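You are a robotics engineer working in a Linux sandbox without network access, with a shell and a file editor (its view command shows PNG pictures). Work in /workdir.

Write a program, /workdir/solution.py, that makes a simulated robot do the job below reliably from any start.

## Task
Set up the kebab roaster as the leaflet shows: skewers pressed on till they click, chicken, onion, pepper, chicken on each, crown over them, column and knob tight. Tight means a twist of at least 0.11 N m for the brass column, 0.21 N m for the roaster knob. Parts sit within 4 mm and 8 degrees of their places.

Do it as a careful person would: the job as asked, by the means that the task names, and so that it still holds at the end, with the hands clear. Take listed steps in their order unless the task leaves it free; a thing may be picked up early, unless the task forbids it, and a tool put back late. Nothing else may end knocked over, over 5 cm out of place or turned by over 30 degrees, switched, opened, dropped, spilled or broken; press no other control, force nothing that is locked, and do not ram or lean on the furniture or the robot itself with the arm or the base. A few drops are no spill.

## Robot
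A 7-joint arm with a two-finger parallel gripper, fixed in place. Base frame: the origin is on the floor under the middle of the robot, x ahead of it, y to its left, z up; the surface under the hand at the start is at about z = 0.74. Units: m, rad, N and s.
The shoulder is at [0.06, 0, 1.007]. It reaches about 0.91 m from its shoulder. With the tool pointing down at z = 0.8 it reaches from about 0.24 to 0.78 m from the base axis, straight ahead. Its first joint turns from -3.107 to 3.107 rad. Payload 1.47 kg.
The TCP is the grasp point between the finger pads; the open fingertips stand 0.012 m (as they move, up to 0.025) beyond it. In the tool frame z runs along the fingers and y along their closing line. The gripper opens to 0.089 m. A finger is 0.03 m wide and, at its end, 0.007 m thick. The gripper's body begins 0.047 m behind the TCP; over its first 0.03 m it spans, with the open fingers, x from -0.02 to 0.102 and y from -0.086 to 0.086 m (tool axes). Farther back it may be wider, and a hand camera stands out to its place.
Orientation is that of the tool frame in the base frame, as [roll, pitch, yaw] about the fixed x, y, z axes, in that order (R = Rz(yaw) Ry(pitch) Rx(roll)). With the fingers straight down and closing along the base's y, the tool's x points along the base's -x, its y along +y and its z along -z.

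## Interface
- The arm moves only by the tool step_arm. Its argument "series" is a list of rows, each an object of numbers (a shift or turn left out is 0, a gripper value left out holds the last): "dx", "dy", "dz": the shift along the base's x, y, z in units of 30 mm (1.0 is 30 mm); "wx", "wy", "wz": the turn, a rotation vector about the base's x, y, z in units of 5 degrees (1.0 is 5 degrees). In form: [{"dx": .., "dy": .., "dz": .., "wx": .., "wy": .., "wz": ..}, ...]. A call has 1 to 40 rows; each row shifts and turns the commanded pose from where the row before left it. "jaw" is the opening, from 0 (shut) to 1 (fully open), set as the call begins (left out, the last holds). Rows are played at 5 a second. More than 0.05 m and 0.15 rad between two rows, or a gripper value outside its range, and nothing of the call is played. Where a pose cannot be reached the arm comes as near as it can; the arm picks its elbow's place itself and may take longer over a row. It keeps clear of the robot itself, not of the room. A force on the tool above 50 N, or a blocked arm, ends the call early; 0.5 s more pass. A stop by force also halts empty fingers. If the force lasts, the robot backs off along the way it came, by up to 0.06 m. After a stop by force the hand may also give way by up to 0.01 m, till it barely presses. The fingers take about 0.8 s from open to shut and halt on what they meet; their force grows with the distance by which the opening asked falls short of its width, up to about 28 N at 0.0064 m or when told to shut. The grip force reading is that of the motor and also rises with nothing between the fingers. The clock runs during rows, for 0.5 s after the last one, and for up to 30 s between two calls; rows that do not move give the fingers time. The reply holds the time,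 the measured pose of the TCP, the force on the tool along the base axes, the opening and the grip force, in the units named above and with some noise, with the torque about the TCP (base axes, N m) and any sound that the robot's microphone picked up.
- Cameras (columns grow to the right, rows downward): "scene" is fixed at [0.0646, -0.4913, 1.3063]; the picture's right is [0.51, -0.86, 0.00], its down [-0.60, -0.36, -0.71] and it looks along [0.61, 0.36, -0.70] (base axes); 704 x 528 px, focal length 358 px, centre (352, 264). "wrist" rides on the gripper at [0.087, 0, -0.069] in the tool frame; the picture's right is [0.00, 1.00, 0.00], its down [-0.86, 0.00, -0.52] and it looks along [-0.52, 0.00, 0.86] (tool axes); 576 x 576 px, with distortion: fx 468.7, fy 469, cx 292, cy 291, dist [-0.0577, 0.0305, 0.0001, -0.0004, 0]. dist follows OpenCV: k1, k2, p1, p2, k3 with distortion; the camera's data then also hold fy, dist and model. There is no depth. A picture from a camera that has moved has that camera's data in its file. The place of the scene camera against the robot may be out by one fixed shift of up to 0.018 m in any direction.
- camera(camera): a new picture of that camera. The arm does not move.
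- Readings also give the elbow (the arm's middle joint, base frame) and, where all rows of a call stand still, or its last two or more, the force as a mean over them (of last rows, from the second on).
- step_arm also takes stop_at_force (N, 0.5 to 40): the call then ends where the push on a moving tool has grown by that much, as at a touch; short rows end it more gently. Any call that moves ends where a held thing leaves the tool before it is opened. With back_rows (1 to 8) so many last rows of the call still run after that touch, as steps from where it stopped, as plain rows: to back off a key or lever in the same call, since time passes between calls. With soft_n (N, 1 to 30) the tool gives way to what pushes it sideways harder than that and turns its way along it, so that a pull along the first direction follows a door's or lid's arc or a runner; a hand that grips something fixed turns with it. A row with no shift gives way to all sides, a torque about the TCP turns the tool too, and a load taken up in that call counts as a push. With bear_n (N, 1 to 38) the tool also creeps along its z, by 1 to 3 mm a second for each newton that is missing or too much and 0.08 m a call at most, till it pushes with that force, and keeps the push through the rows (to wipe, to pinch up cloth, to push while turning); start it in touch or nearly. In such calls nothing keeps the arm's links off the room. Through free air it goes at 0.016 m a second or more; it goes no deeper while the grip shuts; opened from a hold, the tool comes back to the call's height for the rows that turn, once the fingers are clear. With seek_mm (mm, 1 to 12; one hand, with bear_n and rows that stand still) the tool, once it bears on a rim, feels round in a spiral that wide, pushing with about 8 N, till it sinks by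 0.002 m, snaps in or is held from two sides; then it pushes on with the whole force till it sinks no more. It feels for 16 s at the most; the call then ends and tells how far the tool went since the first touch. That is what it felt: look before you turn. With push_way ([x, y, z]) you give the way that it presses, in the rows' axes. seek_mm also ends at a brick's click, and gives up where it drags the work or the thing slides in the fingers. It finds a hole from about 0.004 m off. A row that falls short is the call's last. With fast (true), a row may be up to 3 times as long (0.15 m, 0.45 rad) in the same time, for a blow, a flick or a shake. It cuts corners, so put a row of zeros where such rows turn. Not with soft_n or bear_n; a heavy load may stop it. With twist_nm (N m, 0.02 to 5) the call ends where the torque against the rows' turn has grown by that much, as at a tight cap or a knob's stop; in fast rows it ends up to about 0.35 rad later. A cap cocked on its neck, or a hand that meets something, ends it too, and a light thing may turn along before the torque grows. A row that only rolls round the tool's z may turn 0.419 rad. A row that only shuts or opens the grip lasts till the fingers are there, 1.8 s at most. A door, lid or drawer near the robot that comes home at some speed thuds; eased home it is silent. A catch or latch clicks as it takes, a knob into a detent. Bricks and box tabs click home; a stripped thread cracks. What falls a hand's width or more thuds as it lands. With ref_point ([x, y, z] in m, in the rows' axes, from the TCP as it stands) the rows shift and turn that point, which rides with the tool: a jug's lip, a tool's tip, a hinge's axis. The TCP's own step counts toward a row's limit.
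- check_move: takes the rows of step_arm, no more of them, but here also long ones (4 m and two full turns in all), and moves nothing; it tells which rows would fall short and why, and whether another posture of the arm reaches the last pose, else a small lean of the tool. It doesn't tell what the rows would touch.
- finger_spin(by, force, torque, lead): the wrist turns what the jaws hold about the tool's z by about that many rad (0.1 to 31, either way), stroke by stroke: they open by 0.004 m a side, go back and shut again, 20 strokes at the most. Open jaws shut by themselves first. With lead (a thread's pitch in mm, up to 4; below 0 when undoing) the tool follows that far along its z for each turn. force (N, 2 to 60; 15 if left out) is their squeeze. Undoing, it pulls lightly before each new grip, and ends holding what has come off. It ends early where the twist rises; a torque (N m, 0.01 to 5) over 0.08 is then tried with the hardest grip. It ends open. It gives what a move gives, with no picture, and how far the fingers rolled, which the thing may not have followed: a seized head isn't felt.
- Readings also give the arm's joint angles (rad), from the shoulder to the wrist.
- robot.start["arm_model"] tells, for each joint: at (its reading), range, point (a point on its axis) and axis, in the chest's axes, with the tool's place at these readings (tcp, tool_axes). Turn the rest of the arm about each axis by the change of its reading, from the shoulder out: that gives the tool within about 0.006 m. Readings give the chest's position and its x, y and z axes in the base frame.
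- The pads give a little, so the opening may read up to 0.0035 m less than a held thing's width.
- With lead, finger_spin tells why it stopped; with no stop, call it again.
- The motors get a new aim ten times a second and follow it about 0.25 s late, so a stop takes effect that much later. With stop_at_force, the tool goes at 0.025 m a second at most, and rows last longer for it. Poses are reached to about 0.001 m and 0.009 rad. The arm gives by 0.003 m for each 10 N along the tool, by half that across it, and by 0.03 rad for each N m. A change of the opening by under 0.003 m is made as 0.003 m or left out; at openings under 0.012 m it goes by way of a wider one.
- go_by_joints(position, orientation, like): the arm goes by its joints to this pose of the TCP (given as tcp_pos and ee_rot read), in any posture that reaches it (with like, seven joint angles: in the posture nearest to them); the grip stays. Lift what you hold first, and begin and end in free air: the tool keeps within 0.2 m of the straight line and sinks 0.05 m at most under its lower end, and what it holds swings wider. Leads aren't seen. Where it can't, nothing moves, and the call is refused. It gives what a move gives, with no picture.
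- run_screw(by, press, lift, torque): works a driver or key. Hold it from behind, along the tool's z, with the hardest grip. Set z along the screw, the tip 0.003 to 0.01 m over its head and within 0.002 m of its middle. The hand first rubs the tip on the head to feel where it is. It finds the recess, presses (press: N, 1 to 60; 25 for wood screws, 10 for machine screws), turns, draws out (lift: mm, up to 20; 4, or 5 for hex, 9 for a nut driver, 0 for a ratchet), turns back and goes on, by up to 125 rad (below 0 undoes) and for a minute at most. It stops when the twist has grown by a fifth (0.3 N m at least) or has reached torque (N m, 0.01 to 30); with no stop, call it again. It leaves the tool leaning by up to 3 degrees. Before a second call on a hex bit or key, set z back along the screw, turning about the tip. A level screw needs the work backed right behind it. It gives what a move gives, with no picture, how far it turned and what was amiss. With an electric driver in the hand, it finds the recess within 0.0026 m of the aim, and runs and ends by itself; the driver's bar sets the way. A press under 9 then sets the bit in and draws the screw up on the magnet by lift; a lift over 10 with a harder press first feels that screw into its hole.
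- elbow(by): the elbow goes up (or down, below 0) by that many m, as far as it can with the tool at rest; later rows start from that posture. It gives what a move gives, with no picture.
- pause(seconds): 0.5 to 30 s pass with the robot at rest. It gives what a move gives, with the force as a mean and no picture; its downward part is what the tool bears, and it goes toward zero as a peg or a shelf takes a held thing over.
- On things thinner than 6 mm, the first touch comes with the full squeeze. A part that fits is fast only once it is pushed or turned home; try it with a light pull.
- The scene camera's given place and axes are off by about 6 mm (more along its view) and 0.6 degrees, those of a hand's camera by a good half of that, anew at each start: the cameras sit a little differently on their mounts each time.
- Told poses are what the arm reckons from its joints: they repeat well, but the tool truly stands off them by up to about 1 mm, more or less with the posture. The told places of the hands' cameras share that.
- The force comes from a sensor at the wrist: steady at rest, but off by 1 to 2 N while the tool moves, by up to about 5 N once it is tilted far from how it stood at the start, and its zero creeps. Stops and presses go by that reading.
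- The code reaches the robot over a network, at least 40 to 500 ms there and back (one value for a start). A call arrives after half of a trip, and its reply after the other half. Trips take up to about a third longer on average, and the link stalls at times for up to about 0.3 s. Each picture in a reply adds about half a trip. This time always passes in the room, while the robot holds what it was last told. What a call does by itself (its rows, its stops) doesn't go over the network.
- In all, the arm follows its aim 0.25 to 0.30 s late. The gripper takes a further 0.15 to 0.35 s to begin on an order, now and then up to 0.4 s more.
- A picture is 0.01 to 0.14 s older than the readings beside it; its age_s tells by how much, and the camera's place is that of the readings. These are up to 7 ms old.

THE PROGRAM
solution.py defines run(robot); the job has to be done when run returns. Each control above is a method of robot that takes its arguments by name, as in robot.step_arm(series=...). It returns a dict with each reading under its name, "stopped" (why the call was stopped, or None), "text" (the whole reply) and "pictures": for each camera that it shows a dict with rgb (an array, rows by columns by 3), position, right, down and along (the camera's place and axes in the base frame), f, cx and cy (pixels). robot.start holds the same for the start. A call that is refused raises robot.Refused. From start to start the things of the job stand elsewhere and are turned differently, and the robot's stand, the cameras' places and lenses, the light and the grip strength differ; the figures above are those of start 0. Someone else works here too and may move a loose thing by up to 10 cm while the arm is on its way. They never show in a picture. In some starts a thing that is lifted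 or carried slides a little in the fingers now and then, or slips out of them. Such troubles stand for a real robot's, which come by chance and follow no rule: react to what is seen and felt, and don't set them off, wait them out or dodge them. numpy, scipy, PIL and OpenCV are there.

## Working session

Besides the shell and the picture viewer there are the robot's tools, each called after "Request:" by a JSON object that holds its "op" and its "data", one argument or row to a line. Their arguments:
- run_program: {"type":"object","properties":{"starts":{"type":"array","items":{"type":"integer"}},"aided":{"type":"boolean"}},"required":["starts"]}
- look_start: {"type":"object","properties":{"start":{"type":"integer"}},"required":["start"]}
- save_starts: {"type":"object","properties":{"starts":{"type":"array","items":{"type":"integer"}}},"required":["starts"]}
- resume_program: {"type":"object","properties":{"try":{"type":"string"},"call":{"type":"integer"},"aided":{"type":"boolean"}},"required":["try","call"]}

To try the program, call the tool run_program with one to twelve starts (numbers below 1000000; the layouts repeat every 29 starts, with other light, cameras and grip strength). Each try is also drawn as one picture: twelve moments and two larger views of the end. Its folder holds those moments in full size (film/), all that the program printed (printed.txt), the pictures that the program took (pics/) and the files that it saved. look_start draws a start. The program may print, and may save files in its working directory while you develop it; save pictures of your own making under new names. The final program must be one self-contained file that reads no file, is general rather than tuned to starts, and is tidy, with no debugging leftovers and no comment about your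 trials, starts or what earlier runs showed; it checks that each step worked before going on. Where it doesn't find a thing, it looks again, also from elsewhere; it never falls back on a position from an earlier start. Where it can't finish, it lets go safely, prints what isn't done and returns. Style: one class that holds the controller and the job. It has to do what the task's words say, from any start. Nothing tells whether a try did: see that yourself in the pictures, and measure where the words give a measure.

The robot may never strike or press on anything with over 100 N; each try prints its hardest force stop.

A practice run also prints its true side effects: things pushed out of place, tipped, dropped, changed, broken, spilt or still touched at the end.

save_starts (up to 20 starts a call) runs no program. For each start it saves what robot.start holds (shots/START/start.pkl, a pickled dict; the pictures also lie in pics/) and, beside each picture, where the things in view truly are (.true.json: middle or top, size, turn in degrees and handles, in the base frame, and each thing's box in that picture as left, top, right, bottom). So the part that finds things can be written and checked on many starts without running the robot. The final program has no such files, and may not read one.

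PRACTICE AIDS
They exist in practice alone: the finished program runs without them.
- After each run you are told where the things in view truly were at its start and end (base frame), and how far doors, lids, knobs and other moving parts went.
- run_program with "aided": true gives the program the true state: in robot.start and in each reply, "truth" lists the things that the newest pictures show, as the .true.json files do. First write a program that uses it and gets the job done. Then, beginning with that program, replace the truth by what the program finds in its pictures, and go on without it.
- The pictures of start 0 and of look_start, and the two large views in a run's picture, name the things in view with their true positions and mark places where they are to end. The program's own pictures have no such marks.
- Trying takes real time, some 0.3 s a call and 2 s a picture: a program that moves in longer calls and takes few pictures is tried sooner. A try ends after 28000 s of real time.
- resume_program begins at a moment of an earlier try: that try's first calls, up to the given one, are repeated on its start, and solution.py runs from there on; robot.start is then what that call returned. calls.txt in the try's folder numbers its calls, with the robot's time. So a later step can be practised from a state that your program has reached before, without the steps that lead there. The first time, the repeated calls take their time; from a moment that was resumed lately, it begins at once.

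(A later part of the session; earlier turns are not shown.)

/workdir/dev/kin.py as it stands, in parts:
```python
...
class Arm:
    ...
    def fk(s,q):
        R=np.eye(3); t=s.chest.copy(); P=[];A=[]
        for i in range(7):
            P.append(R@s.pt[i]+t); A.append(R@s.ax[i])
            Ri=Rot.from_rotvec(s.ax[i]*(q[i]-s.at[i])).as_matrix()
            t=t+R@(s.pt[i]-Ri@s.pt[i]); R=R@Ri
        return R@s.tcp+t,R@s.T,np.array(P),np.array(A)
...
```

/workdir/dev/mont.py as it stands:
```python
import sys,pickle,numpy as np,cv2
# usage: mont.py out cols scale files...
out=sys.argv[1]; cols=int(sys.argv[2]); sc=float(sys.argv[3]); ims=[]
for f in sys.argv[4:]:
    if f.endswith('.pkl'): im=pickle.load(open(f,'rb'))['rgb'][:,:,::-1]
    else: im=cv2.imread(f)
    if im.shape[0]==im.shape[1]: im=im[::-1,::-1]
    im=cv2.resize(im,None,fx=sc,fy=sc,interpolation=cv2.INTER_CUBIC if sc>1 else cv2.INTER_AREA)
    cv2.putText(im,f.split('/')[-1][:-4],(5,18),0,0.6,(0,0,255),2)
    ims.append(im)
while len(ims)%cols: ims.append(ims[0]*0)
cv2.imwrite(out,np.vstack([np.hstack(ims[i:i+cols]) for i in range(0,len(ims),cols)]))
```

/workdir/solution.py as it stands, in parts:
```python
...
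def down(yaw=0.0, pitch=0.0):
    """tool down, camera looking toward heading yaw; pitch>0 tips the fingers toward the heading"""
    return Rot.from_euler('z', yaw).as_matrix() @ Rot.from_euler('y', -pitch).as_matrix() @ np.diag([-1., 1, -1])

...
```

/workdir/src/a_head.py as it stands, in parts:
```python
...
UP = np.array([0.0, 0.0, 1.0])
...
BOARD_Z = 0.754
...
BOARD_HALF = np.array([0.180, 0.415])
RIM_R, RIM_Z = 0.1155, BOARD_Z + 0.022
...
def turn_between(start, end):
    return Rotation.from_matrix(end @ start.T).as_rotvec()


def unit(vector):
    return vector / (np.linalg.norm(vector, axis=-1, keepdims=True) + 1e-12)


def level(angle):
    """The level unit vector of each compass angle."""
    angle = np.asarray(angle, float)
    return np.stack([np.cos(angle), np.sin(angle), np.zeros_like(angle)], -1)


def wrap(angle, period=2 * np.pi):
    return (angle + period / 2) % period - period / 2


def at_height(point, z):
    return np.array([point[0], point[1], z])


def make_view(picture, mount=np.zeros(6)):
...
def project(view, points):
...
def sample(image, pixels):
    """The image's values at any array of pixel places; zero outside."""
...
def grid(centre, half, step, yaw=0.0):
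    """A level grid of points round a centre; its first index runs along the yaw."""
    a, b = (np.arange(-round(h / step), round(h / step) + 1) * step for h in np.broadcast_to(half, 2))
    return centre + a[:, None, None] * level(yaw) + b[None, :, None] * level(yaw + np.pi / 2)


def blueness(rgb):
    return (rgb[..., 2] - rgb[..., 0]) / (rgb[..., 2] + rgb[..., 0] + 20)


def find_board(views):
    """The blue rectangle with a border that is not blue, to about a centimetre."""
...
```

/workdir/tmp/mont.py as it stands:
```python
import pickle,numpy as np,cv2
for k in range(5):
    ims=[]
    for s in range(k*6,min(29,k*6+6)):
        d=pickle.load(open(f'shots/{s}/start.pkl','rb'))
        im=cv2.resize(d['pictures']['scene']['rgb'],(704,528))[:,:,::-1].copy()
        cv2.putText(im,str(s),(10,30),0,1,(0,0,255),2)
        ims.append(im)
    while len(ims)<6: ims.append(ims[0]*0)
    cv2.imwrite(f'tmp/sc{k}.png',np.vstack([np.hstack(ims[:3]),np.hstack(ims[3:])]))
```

View /workdir/tmp/a.png

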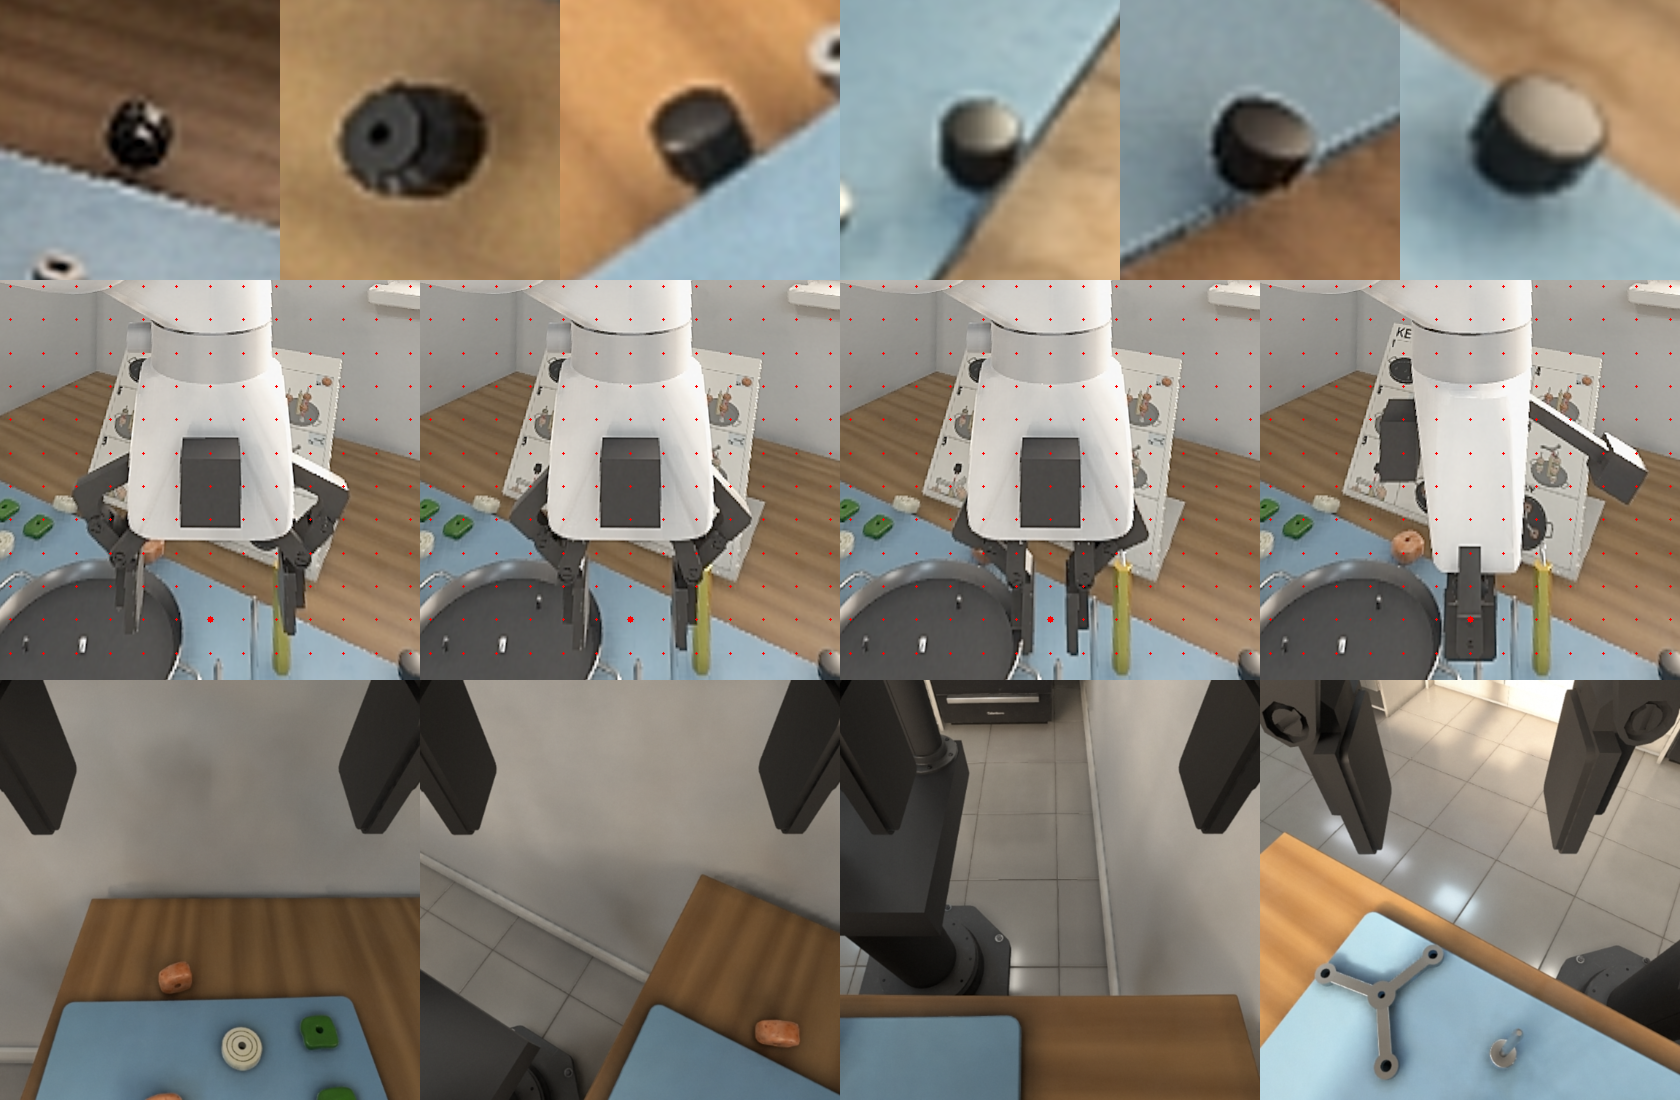

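```bash
cd /workdir
cat > src/b_arm.py <<'E'


# The arm and the hand. A hand pose is a place, a heading (the way that the hand camera looks)
# and a pitch (how far the fingers tip toward that heading); the closing line stays level.

SHOULDER = np.array([0.06, 0.0, 1.007])
UPPER_ARM, UPPER_BEND = np.hypot(0.0525, 0.293), np.arctan2(0.0525, 0.293)
FOREARM, FOREARM_BEND = np.hypot(0.0775, 0.3425), np.arctan2(-0.0775, 0.3425)
WRIST_BACK, WRIST_ASIDE = 0.247, 0.076
MAX_STRETCH = 0.641
FULL_GAP = 0.0887
PALM = 0.047
CAMERA_PLACE = np.array([0.087, 0.0, -0.069])
CAMERA_LEAN = 0.543
CLEAR_Z = BOARD_Z + 0.163


def hand(heading, pitch):
    heading, pitch = np.broadcast_arrays(np.asarray(heading, float), np.asarray(pitch, float))
    y = level(heading + np.pi / 2)
    z = level(heading) * np.sin(pitch)[..., None] - UP * np.cos(pitch)[..., None]
    return np.stack([np.cross(y, z), y, z], -1)


def dot(a, b):
    return (a * b).sum(-1)


def posture(place, axes):
    """The joint angles with the elbow up, and the distance from the shoulder to the wrist."""
    x, z = axes[..., 0], axes[..., 2]
    flange = place - WRIST_BACK * z - SHOULDER
    forearm = unit(flange)
    for _ in range(12):
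        aside = unit(forearm - dot(forearm, z)[..., None] * z)
        wrist = flange - WRIST_ASIDE * aside
        stretch = np.linalg.norm(wrist, axis=-1)
        swing = np.arctan2(wrist[..., 1], wrist[..., 0])
        slope = np.arccos(wrist[..., 2] / stretch)
        upper, fore = (np.arccos(np.clip((a * a + stretch ** 2 - b * b) / (2 * a * stretch), -1, 1))
                       for a, b in ((UPPER_ARM, FOREARM), (FOREARM, UPPER_ARM)))
        lift, bend = slope - upper - UPPER_BEND, slope + fore - FOREARM_BEND
        forearm = level(swing) * np.sin(bend)[..., None] + UP * np.cos(bend)[..., None]
    hinge, plane = np.cross(aside, z), level(swing + np.pi / 2)
    twist = np.arctan2(dot(np.cross(plane, hinge), forearm), dot(plane, hinge))
    flex = np.arctan2(dot(forearm, aside), dot(forearm, z))
    roll = np.arctan2(dot(np.cross(aside, x), z), dot(aside, x))
    return np.stack([swing, lift, 0 * lift, bend - lift, twist, flex, roll], -1), stretch


def strain(place, axes):
    """How awkward a pose is for the arm: 0 when easy, infinite when out of reach."""
    joints, stretch = posture(place, axes)
    elbow, twist, flex, roll = joints[..., 3], np.abs(joints[..., 4]), joints[..., 5], np.abs(joints[..., 6])
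    able = (stretch < MAX_STRETCH) & (elbow < 3.12) & (twist < 1.5) & (flex > 0.2) & (roll < 2.9)
    cost = 3 * np.maximum(roll - 2.3, 0) + 5 * np.maximum(0.45 - flex, 0) + np.maximum(twist - 0.8, 0)
    return np.where(able, cost, np.inf)


def within_reach(place, axes):
    """The places, drawn in toward the shoulder as far as the arm needs."""
    for _ in range(4):
        excess = np.maximum(posture(place, axes)[1] - MAX_STRETCH, 0)
        place = place - excess[..., None] * unit((place - SHOULDER) * [1, 1, 0])
    return place


def bearing(place):
    return np.arctan2(place[..., 1] - SHOULDER[1], place[..., 0] - SHOULDER[0])


def fingertip(gap):
    """How far the fingertips stand beyond the TCP at an opening."""
    return np.sqrt(0.055 ** 2 - (0.0355 - (FULL_GAP - gap) / 2) ** 2) - 0.030


def hand_boxes(gap):
    """The hand's half on the side of +y as boxes (low and high corner) in the tool frame."""
    y, tip = gap / 2, fingertip(gap)
    return np.array([[[-0.015, y, tip - 0.016], [0.015, y + 0.007, tip]],
                     [[-0.015, y, tip - 0.060], [0.015, y + 0.013, tip - 0.016]],
                     [[-0.015, y, tip - 0.075], [0.015, y + 0.024, tip - 0.040]],
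                     [[-0.010, y, -0.090], [0.010, y + 0.042, tip - 0.060]],
                     [[-0.032, 0, -0.150], [0.032, 0.048, -PALM]],
                     [[-0.057, 0, -0.125], [-0.030, 0.018, -0.078]],
                     [[0.066, 0, -0.110], [0.104, 0.022, -0.062]],
                     [[-0.050, 0, -0.300], [0.050, 0.050, -0.150]]])


def corners(boxes):
    pick = np.array([[i, j, k] for i in (0, 1) for j in (0, 1) for k in (0, 1)])
    half = boxes[:, pick, np.arange(3)]
    return np.concatenate([half, half * [1, -1, 1]])
E
cat > src/c_job.py <<'E'


class KebabRoaster:
    def __init__(self, robot):
        self.robot = robot
        self.reading = robot.start
        self.mount = np.zeros(6)
        self.hang = 0.03
        self.take_measured_pose()

    # ---- moving

    def measured(self):
        return np.array(self.reading['tcp_pos'], float), Rotation.from_euler('xyz', self.reading['ee_rot']).as_matrix()

    def take_measured_pose(self):
        self.place, self.axes = self.measured()
        self.heading = np.arctan2(-self.axes[0, 1], self.axes[1, 1])
        self.pitch = np.arctan2(self.axes[:, 2] @ level(self.heading), -self.axes[2, 2])

    def trouble(self):
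        return self.reading['stopped'] or any(key.startswith('out of reach') for key in self.reading)

    def follow(self, poses, step=0.044, rest=2, **options):
        """Moves through poses (place, heading, pitch); False if the arm was stopped."""
        rows = []
        for place, heading, pitch in poses:
            axes = hand(heading, pitch)
            shift, spin = place - self.place, turn_between(self.axes, axes)
            count = int(np.ceil(max(np.linalg.norm(shift) / step, np.linalg.norm(spin) / 0.145) - 1e-4))
            if count:
                values = np.concatenate([shift / 0.03, np.degrees(spin) / 5]) / count
                rows += [dict(zip(('dx', 'dy', 'dz', 'wx', 'wy', 'wz'), values.tolist()))] * count
            self.place, self.axes, self.heading, self.pitch = np.array(place, float), axes, heading, pitch
        rows += [{'dx': 0.0}] * (rest if rows else max(rest, 1))
        for first in range(0, len(rows), 40):
            self.reading = self.robot.step_arm(series=rows[first:first + 40], **options)
            if self.trouble():
                self.take_measured_pose()
                return False
        return True

    def route(self, place, heading, pitch):
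        """Poses that lead up, round the shoulder above everything on the table, and down."""
        ends = []
        for p, h, t, roll in ((self.place, self.heading, self.pitch, self.reading['joint angles'][6]),
                              (place, heading, pitch, posture(place, hand(heading, pitch))[0][6])):
            unwound = bearing(p) + np.pi - roll
            ends.append([bearing(p), np.linalg.norm((p - SHOULDER)[:2]), p[2], unwound + wrap(h - unwound), t])
        start, end = np.array(ends)
        share = np.linspace(0, 1, 400)[:, None]
        over = start + (end - start) * share
        over[:, 2] = np.maximum(over[:, 2], CLEAR_Z + self.hang)
        if abs((end - start)[3] - (end - start)[0]) > 1.0:
            over[:, 4] *= np.clip(np.abs(share[:, 0] - 0.5) * 4 - 1, 0, 1)
        path = np.concatenate([start + (over[0] - start) * share, over, over[-1] + (end - over[-1]) * share])
        axes = hand(path[:, 3], path[:, 4])
        places = within_reach(SHOULDER * [1, 1, 0] + level(path[:, 0]) * path[:, 1:2] + UP * path[:, 2:3], axes)
        effort = np.maximum(np.linalg.norm(np.diff(places, axis=0), axis=1) / 0.040,
                            np.linalg.norm(np.diff(path[:, 3:], axis=0), axis=1) / 0.125)
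        poses = []
        for first in (0, 400, 800):
            done = np.cumsum(effort[first:first + 399])
            marks = np.linspace(0, done[-1], int(np.ceil(done[-1] - 1e-3)) + 1)[1:]
            poses += [(places[i], *path[i, 3:]) for i in first + 1 + np.searchsorted(done, marks - 1e-9)]
        return poses + [(place, heading, pitch)]

    def travel(self, place, heading, pitch, gap=None):
        options = {} if gap is None else {'jaw': float(gap / FULL_GAP)}
        for _ in range(3):
            if self.follow(self.route(place, heading, pitch), **options):
                return
            self.tidy_posture()
        raise RuntimeError('the arm could not get to where it was needed')

    def tidy_posture(self):
        """Brings the elbow back up, well above the table."""
        height = max(self.place[2], CLEAR_Z + self.hang + 0.06)
        self.follow([(within_reach(at_height(self.place, height), self.axes), self.heading, self.pitch)], rest=0)
        radius = np.clip(np.linalg.norm((self.place - SHOULDER)[:2]), 0.36, 0.5)
        place = at_height(SHOULDER + radius * level(bearing(self.place)), height)
        axes = hand(bearing(place) + np.pi - np.clip(self.reading['joint angles'][6], -1.8, 1.8), 0.0)
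        try:
            self.reading = self.robot.go_by_joints(position=place.tolist(), like=posture(place, axes)[0].tolist(),
                                                   orientation=Rotation.from_matrix(axes).as_euler('xyz').tolist())
        except self.robot.Refused:
            return
        self.take_measured_pose()

    # ---- looking

    def look(self):
        view = make_view(self.robot.camera(camera='wrist')['pictures']['wrist'], self.mount)
        view.tcp, view.tool = self.measured()
        view.gap = self.reading['finger_gap']
        return view

    def look_from(self, target, distance, heading, pitch):
        """A picture of a target from about that distance, heading and pitch, as the arm allows."""
        headings, pitches, distances = (a.ravel() for a in np.meshgrid(
            heading + np.radians(np.arange(-180, 180, 10)), pitch + np.arange(-6, 7) * 0.1,
            distance * np.array([0.85, 1, 1.15, 1.3, 1.5])))
        axes = hand(headings, pitches)
        sight = hand(headings, pitches + CAMERA_LEAN)[..., 2]
        places = target - sight * distances[:, None] - axes @ CAMERA_PLACE
        cost = (strain(places, axes) + np.abs(headings - heading) + 2 * np.abs(pitches - pitch)
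                + 3 * np.abs(distances / distance - 1))
        cost[(places[:, 2] < CLEAR_Z + self.hang) | (pitches < -0.8)] = np.inf
        best = cost.argmin()
        if not np.isfinite(cost[best]):
            raise RuntimeError('there is no place to look from')
        self.travel(places[best], headings[best], pitches[best])
        return self.look()

    def overview(self):
        b = self.board
        sides = (-0.31, 0.0, 0.31)[::1 if (self.place - b.place) @ level(b.yaw + np.pi / 2) < 0 else -1]
        return [self.look_from(b.place + side * level(b.yaw + np.pi / 2), 0.47, b.yaw + np.pi, -0.45) for side in sides]

    def run(self):
        scene = make_view(self.robot.start['pictures']['scene'])
        self.board = find_board([scene])
        self.tidy_posture()
        views = self.overview()
        self.pan = find_pan(views, self.board)
        for side, pitch in ((0.8, 0.0), (1.9, 0.3), (np.pi, 0.0), (4.4, 0.3), (5.5, -0.2)):
            views.append(self.look_from(self.pan.place, 0.28, bearing(self.pan.place) + side, pitch))
        b = self.board
        for side in (4.7, 1.6):
            self.look_from(b.place - 0.26 * level(b.yaw + np.pi / 2), 0.4, b.yaw + side, 0)


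def run(robot):
    KebabRoaster(robot).run()
E
cat >> src/a_head.py <<'E'


def find_pan(views, board):
    """The disc that is not blue, to about a centimetre."""
    step = 0.004
    points = grid(at_height(board.place, RIM_Z), BOARD_HALF + 0.14, step, board.yaw)
    votes = [np.clip((0.06 - blueness(cv2.GaussianBlur(v.rgb, (0, 0), 1))) / 0.03, -1, 1) * v.valid for v in views]
    plan = np.clip(sum(sample(vote, project(v, points)) for v, vote in zip(views, votes)), -1, 1)
    radius = np.linalg.norm(grid(np.zeros(3), RIM_R + 0.025, step), axis=-1)
    disc, ring = radius < RIM_R, (radius >= RIM_R) & (radius < RIM_R + 0.025)
    score = cv2.filter2D(plan, -1, disc / disc.sum() - ring / ring.sum(), borderType=cv2.BORDER_CONSTANT)
    cell = np.unravel_index(score.argmax(), score.shape)
    return Item(place=points[cell], yaw=None, score=score[cell])
E
cat > dev/hook.py <<'E'


import pickle as _pk, time as _t, sys as _s, traceback as _tb
np.set_printoptions(precision=4, suppress=True, linewidth=200)
class _R:
    def __init__(s, r): s.r = r; s.start = r.start; s.Refused = r.Refused; s.n = 0
    def __getattr__(s, name):
        def f(**kw):
            s.n += 1
            who = '<'.join(x.name for x in _tb.extract_stack()[-2:-6:-1] if x.name not in ('follow', '_look', '<listcomp>', '<module>', 'w'))
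            a = {k: (len(v) if k == 'series' else np.round(v, 3).tolist() if not isinstance(v, str) else v) for k, v in kw.items()}
            try: r = getattr(s.r, name)(**kw)
            except s.Refused as e: print(f'#{s.n}', name, a, 'REFUSED', e); raise
            t = '|'.join(l for l in r['text'].split('\n') if not l.startswith(('chest', 'elbow', 'joints allow', 'ee_rot')))
            for x, y in (('clock: ', 't'), ('tcp_pos: ', ''), ('ft_force: ', 'F'), ('mean force: ', 'mF'), ('wrist_torque: ', 'T'), ('finger_gap: ', 'gap'), ('gripper_force: ', 'gf'), ('joint angles: ', 'q'), (', ', ',')): t = t.replace(x, y)
            print(f'#{s.n}', who, name if name != 'step_arm' else '', ' '.join(f'{k}={v}' for k, v in a.items()), t)
            return r
        return f
_l0 = KebabRoaster.look
def _look(self, *a, **k):
    v = _l0(self, *a, **k); v.n = self.robot.n
    d = {k: getattr(v, k) for k in ('told_axes', 'told_place', 'focal', 'centre', 'dist', 'tcp', 'tool', 'gap', 'n')}
    d['mount'] = self.mount
    d['state'] = {k: x for k, x in vars(self).items() if k not in ('robot', 'reading')}
    _pk.dump(d, open(f'v{self.robot.n:03d}.pkl', 'wb'))
    return v
KebabRoaster.look = _look
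def run(robot):
    t = _t.time(); c = _t.process_time()
    KebabRoaster(_R(robot)).run()
    print('real', round(_t.time() - t), 'cpu', round(_t.process_time() - c))
    print(('.' * 10 + ' ' * 290) * 10)
E
cat > dev/build.sh <<'E'
cd /workdir; cat src/a_head.py src/b_arm.py src/c_job.py > src/main.py
if [ "$1" = final ]; then cp src/main.py solution.py; else cat src/main.py dev/hook.py $1 > solution.py; fi
python3 -c "import ast;ast.parse(open('solution.py').read())"
E
sh dev/build.sh; cat > tmp/t3.py <<'E'
import sys,pickle; sys.path[:0]=['src','dev']
from main import *
import kin
a=kin.Arm(pickle.load(open('shots/0/start.pkl','rb')))
rng=np.random.default_rng(0); E=[]
for i in range(300):
    p=np.array([rng.uniform(0.25,0.7),rng.uniform(-.4,.4),rng.uniform(.76,1.1)]); R=hand(rng.uniform(0,6.28),rng.uniform(-1,.7))
    if np.isfinite(strain(p,R)):
        q,s=posture(p,R); pp,RR,_,_=a.fk(q); E.append([np.linalg.norm(pp-p),np.linalg.norm(turn_between(R,RR))])
print(len(E),np.percentile(E,[50,90,100],axis=0))
E
python3 tmp/t3.py
```

```text
235 [[3.22883266e-04 2.34033731e-04]
 [3.75924929e-04 2.45260237e-04]
 [4.14358218e-02 2.38220472e-01]]
```

Request:
{"op": "run_program", "data": {
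  "starts": [29,37],
  "aided": true
}}

```text
start 29: the program ran to its end; ended at 50 s after 22 calls; force stops 0; side effects: none; picture: runs/007_start29/film.png
truly, at the start (base frame, m): roaster pan middle [0.47, -0.08, 0.766], turned -89.0 degrees; chicken chunk middle [0.407, 0.196, 0.765], turned 10.0 degrees; onion round middle [0.646, 0.134, 0.756], turned -99.0 degrees; green pepper chunk middle [0.58, 0.127, 0.759], turned -89.0 degrees; chicken chunk middle [0.629, -0.05, 0.765], turned -20.0 degrees; chicken chunk middle [0.306, 0.143, 0.765], turned 177.0 degrees; onion round middle [0.522, 0.143, 0.76], turned 108.0 degrees; green pepper chunk middle [0.578, 0.205, 0.759], turned -89.0 degrees; chicken chunk middle [0.457, 0.13, 0.765], turned -115.0 degrees; chicken chunk middle [0.314, 0.053, 0.765], turned 76.0 degrees; onion round middle [0.487, 0.265, 0.76], turned 7.0 degrees; green pepper chunk middle [0.577, 0.283, 0.759], turned -89.0 degrees; chicken chunk middle [0.408, 0.356, 0.759], turned 19.0 degrees; three-armed crown middle [0.366, -0.433, 0.759], turned -169.0 degrees; upright skewer middle [0.349, -0.288, 0.821], turned -89.0 degrees; upright skewer middle [0.424, -0.287, 0.821], turned -89.0 degrees
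truly, at the end (base frame, m): roaster pan middle [0.47, -0.08, 0.766], turned -89.0 degrees; chicken chunk middle [0.407, 0.196, 0.765], turned 10.0 degrees; onion round middle [0.646, 0.134, 0.756], turned -99.0 degrees; green pepper chunk middle [0.58, 0.127, 0.759], turned -89.0 degrees; chicken chunk middle [0.629, -0.05, 0.765], turned -20.0 degrees; chicken chunk middle [0.306, 0.143, 0.765], turned 177.0 degrees; onion round middle [0.522, 0.143, 0.76], turned 108.0 degrees; green pepper chunk middle [0.578, 0.205, 0.759], turned -89.0 degrees; chicken chunk middle [0.457, 0.13, 0.765], turned -115.0 degrees; chicken chunk middle [0.314, 0.053, 0.765], turned 76.0 degrees; onion round middle [0.487, 0.265, 0.76], turned 7.0 degrees; green pepper chunk middle [0.577, 0.283, 0.759], turned -89.0 degrees; chicken chunk middle [0.408, 0.356, 0.759], turned 19.0 degrees; three-armed crown middle [0.366, -0.433, 0.759], turned -169.0 degrees; upright skewer middle [0.349, -0.288, 0.821], turned -89.0 degrees; upright skewer middle [0.424, -0.287, 0.821], turned -89.0 degrees
                                                                                                   ..........                                                                                                                                                                                                                                                                                                  ..........                                                                                                                                                                                                                                                                                                  ..........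                                                                                                                                                                                                                                                                                                  ..........                                                                                                                                                                                                                                                                                                  ..........                                                                                                                                                                                                                                                                                                  ..........                                                                                                                                                                                                                                                                                                  ..........                                                                                                                                                                                                                                                                                                  ..........

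start 37: the program ran to its end; ended at 44 s after 22 calls; force stops 0; side effects: none; picture: runs/007_start37/film.png
truly, at the start (base frame, m): roaster pan middle [0.404, 0.46, 0.766], turned 39.0 degrees; chicken chunk middle [0.089, 0.46, 0.765], turned -49.0 degrees; onion round middle [0.201, 0.656, 0.76], turned -169.0 degrees; green pepper chunk middle [0.286, 0.675, 0.759], turned -45.0 degrees; chicken chunk middle [0.173, 0.562, 0.765], turned -45.0 degrees; chicken chunk middle [-0.017, 0.648, 0.765], turned -146.0 degrees; onion round middle [0.142, 0.401, 0.76], turned -68.0 degrees; green pepper chunk middle [0.231, 0.73, 0.759], turned -45.0 degrees; chicken chunk middle [0.12, 0.627, 0.765], turned 170.0 degrees; chicken chunk middle [-0.032, 0.566, 0.765], turned 95.0 degrees; onion round middle [0.035, 0.505, 0.76], turned -51.0 degrees; green pepper chunk middle [0.176, 0.786, 0.759], turned -45.0 degrees; chicken chunk middle [0.025, 0.603, 0.765], turned 152.0 degrees; three-armed crown middle [0.66, 0.142, 0.754], turned -157.0 degrees; upright skewer middle [0.407, 0.216, 0.821], turned -45.0 degrees; upright skewer middle [0.46, 0.269, 0.821], turned -45.0 degrees
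truly, at the end (base frame, m): roaster pan middle [0.404, 0.46, 0.766], turned 39.0 degrees; chicken chunk middle [0.089, 0.46, 0.765], turned -49.0 degrees; onion round middle [0.201, 0.656, 0.76], turned -169.0 degrees; green pepper chunk middle [0.286, 0.675, 0.759], turned -45.0 degrees; chicken chunk middle [0.173, 0.562, 0.765], turned -45.0 degrees; chicken chunk middle [-0.017, 0.648, 0.765], turned -146.0 degrees; onion round middle [0.142, 0.401, 0.76], turned -68.0 degrees; green pepper chunk middle [0.231, 0.73, 0.759], turned -45.0 degrees; chicken chunk middle [0.12, 0.627, 0.765], turned 170.0 degrees; chicken chunk middle [-0.032, 0.566, 0.765], turned 95.0 degrees; onion round middle [0.035, 0.505, 0.76], turned -51.0 degrees; green pepper chunk middle [0.176, 0.786, 0.759], turned -45.0 degrees; chicken chunk middle [0.025, 0.603, 0.765], turned 152.0 degrees; three-armed crown middle [0.66, 0.142, 0.754], turned -157.0 degrees; upright skewer middle [0.407, 0.216, 0.821], turned -45.0 degrees; upright skewer middle [0.46, 0.269, 0.821], turned -45.0 degrees
                                                                                                   ..........                                                                                                                                                                                                                                                                                                  ..........                                                                                                                                                                                                                                                                                                  ..........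                                                                                                                                                                                                                                                                                                  ..........                                                                                                                                                                                                                                                                                                  ..........                                                                                                                                                                                                                                                                                                  ..........                                                                                                                                                                                                                                                                                                  ..........                                                                                                                                                                                                                                                                                                  ..........
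```

```bash
cd /workdir
cut -c1-200 runs/007_start37/printed.txt | grep -v taken | head -14; grep real runs/007_start29/printed.txt; ls runs/007_start37 runs/007_start37/pics | tr '\n' ' '; python3 dev/mont.py tmp/a.png 5 0.62 $(ls runs/007_start37/pics/*wrist.png | tail -10)
```

```text
#1 tidy_posture<run<run  series=1 t2.3|[0.4153,0.1599,1.049]|F[0.0,-0.1,0.0]|T[0.03,0.0,0.0]|gap0.0889|gf0.0|q[1.223,-0.403,-0.665,2.107,-0.25,1.363,-2.491]
#2 tidy_posture<run<run go_by_joints position=[0.415, 0.16, 1.049] like=[0.423, -0.304, -0.0, 2.115, 0.0, 1.33, -1.8] orientation=[3.142, 0.0, 2.223] t4.2|[0.4154,0.1602,1.0495]|F[-0.1,0.1,0.0]|T[-0.0
#3 travel<look_from<overview  series=16 t8.1|[0.5694,0.1964,1.1215]|F[-0.7,-0.1,0.0]|mF[-0.55,0.01,0.09]|T[0.0,-0.08,-0.02]|gap0.0889|gf0.1|q[0.304,-0.086,-0.003,1.843,0.225,0.986,-0.55]
#5 travel<look_from<overview  series=10 t11.2|[0.3559,0.4217,1.1216]|F[-0.7,0.0,-0.1]|mF[-1.05,0.13,-0.1]|T[0.0,-0.08,-0.02]|gap0.0889|gf0.0|q[0.524,-0.23,0.424,1.979,0.003,0.934,0.192]
#7 travel<look_from<overview  series=10 t14.3|[0.1432,0.646,1.1209]|F[-0.7,0.1,-0.2]|mF[-0.83,0.22,0.08]|T[-0.02,-0.09,-0.03]|gap0.0889|gf0.1|q[1.059,0.449,0.705,1.225,-0.661,1.318,1.002]
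#9 travel<look_from<run  series=21 t19.6|[0.4121,0.4168,0.9506]|F[-0.1,0.2,0.3]|mF[0.19,0.0,0.14]|T[-0.03,-0.01,-0.01]|gap0.0889|gf0.0|q[0.635,0.335,0.307,1.66,-0.176,1.239,2.41]
#11 travel<look_from<run  series=13 t23.3|[0.5365,0.4146,0.9498]|F[0.3,0.0,-0.1]|mF[0.14,-0.3,-0.01]|T[0.01,0.04,0.0]|gap0.0889|gf0.0|q[0.405,0.84,0.447,0.915,-0.07,1.593,1.056]
#13 travel<look_from<run  series=14 t27.3|[0.4301,0.4894,0.9508]|F[-0.3,0.0,0.1]|mF[-0.31,0.17,0.04]|T[0.0,-0.04,0.0]|gap0.0889|gf0.0|q[0.382,0.515,0.695,1.543,-0.37,1.11,0.216]
#15 travel<look_from<run  series=14 t31.2|[0.327,0.5693,0.9497]|F[0.1,0.1,0.1]|mF[0.18,-0.08,0.29]|T[0.0,0.02,-0.01]|gap0.0889|gf0.0|q[0.885,0.881,0.73,0.93,-0.75,1.714,-0.744]
#17 travel<look_from<run  series=12 t34.6|[0.3833,0.4584,0.954]|F[0.2,0.1,0.0]|mF[0.15,0.05,0.09]|T[-0.01,0.03,0.0]|gap0.0889|gf0.0|q[0.061,0.735,1.183,1.506,-0.489,1.41,-1.854]
#19 travel<look_from<run  series=9 t37.5|[0.4569,0.3236,1.027]|F[-0.1,0.2,0.1]|mF[-0.07,-0.15,0.2]|T[-0.02,0.0,-0.01]|gap0.0889|gf0.0|q[-0.398,0.281,1.225,1.724,-0.271,1.328,-1.443]
#21 travel<look_from<run  series=27 t44.0|[0.6236,0.1512,1.0271]|F[-0.1,0.1,0.0]|mF[-0.02,0.17,0.09]|T[-0.02,-0.02,0.0]|gap0.0889|gf0.1|q[-0.15,0.428,0.552,1.368,-0.223,1.41,1.175]
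real 33 cpu 2
..........                                                                                                                                                                                              
real 36 cpu 2
runs/007_start37: calls.txt film film.png pics printed.txt solution.py v004.pkl v006.pkl v008.pkl v010.pkl v012.pkl v014.pkl v016.pkl v018.pkl v020.pkl v022.pkl  runs/007_start37/pics: 000_scene.json 000_scene.png 000_wrist.json 000_wrist.png 005_wrist.json 005_wrist.png 007_wrist.json 007_wrist.png 010_wrist.json 010_wrist.png 013_wrist.json 013_wrist.png 015_wrist.json 015_wrist.png 018_wrist.json 018_wrist.png 020_wrist.json 020_wrist.png 023_wrist.json 023_wrist.png 025_wrist.json 025_wrist.png 028_wrist.json 028_wrist.png 
```

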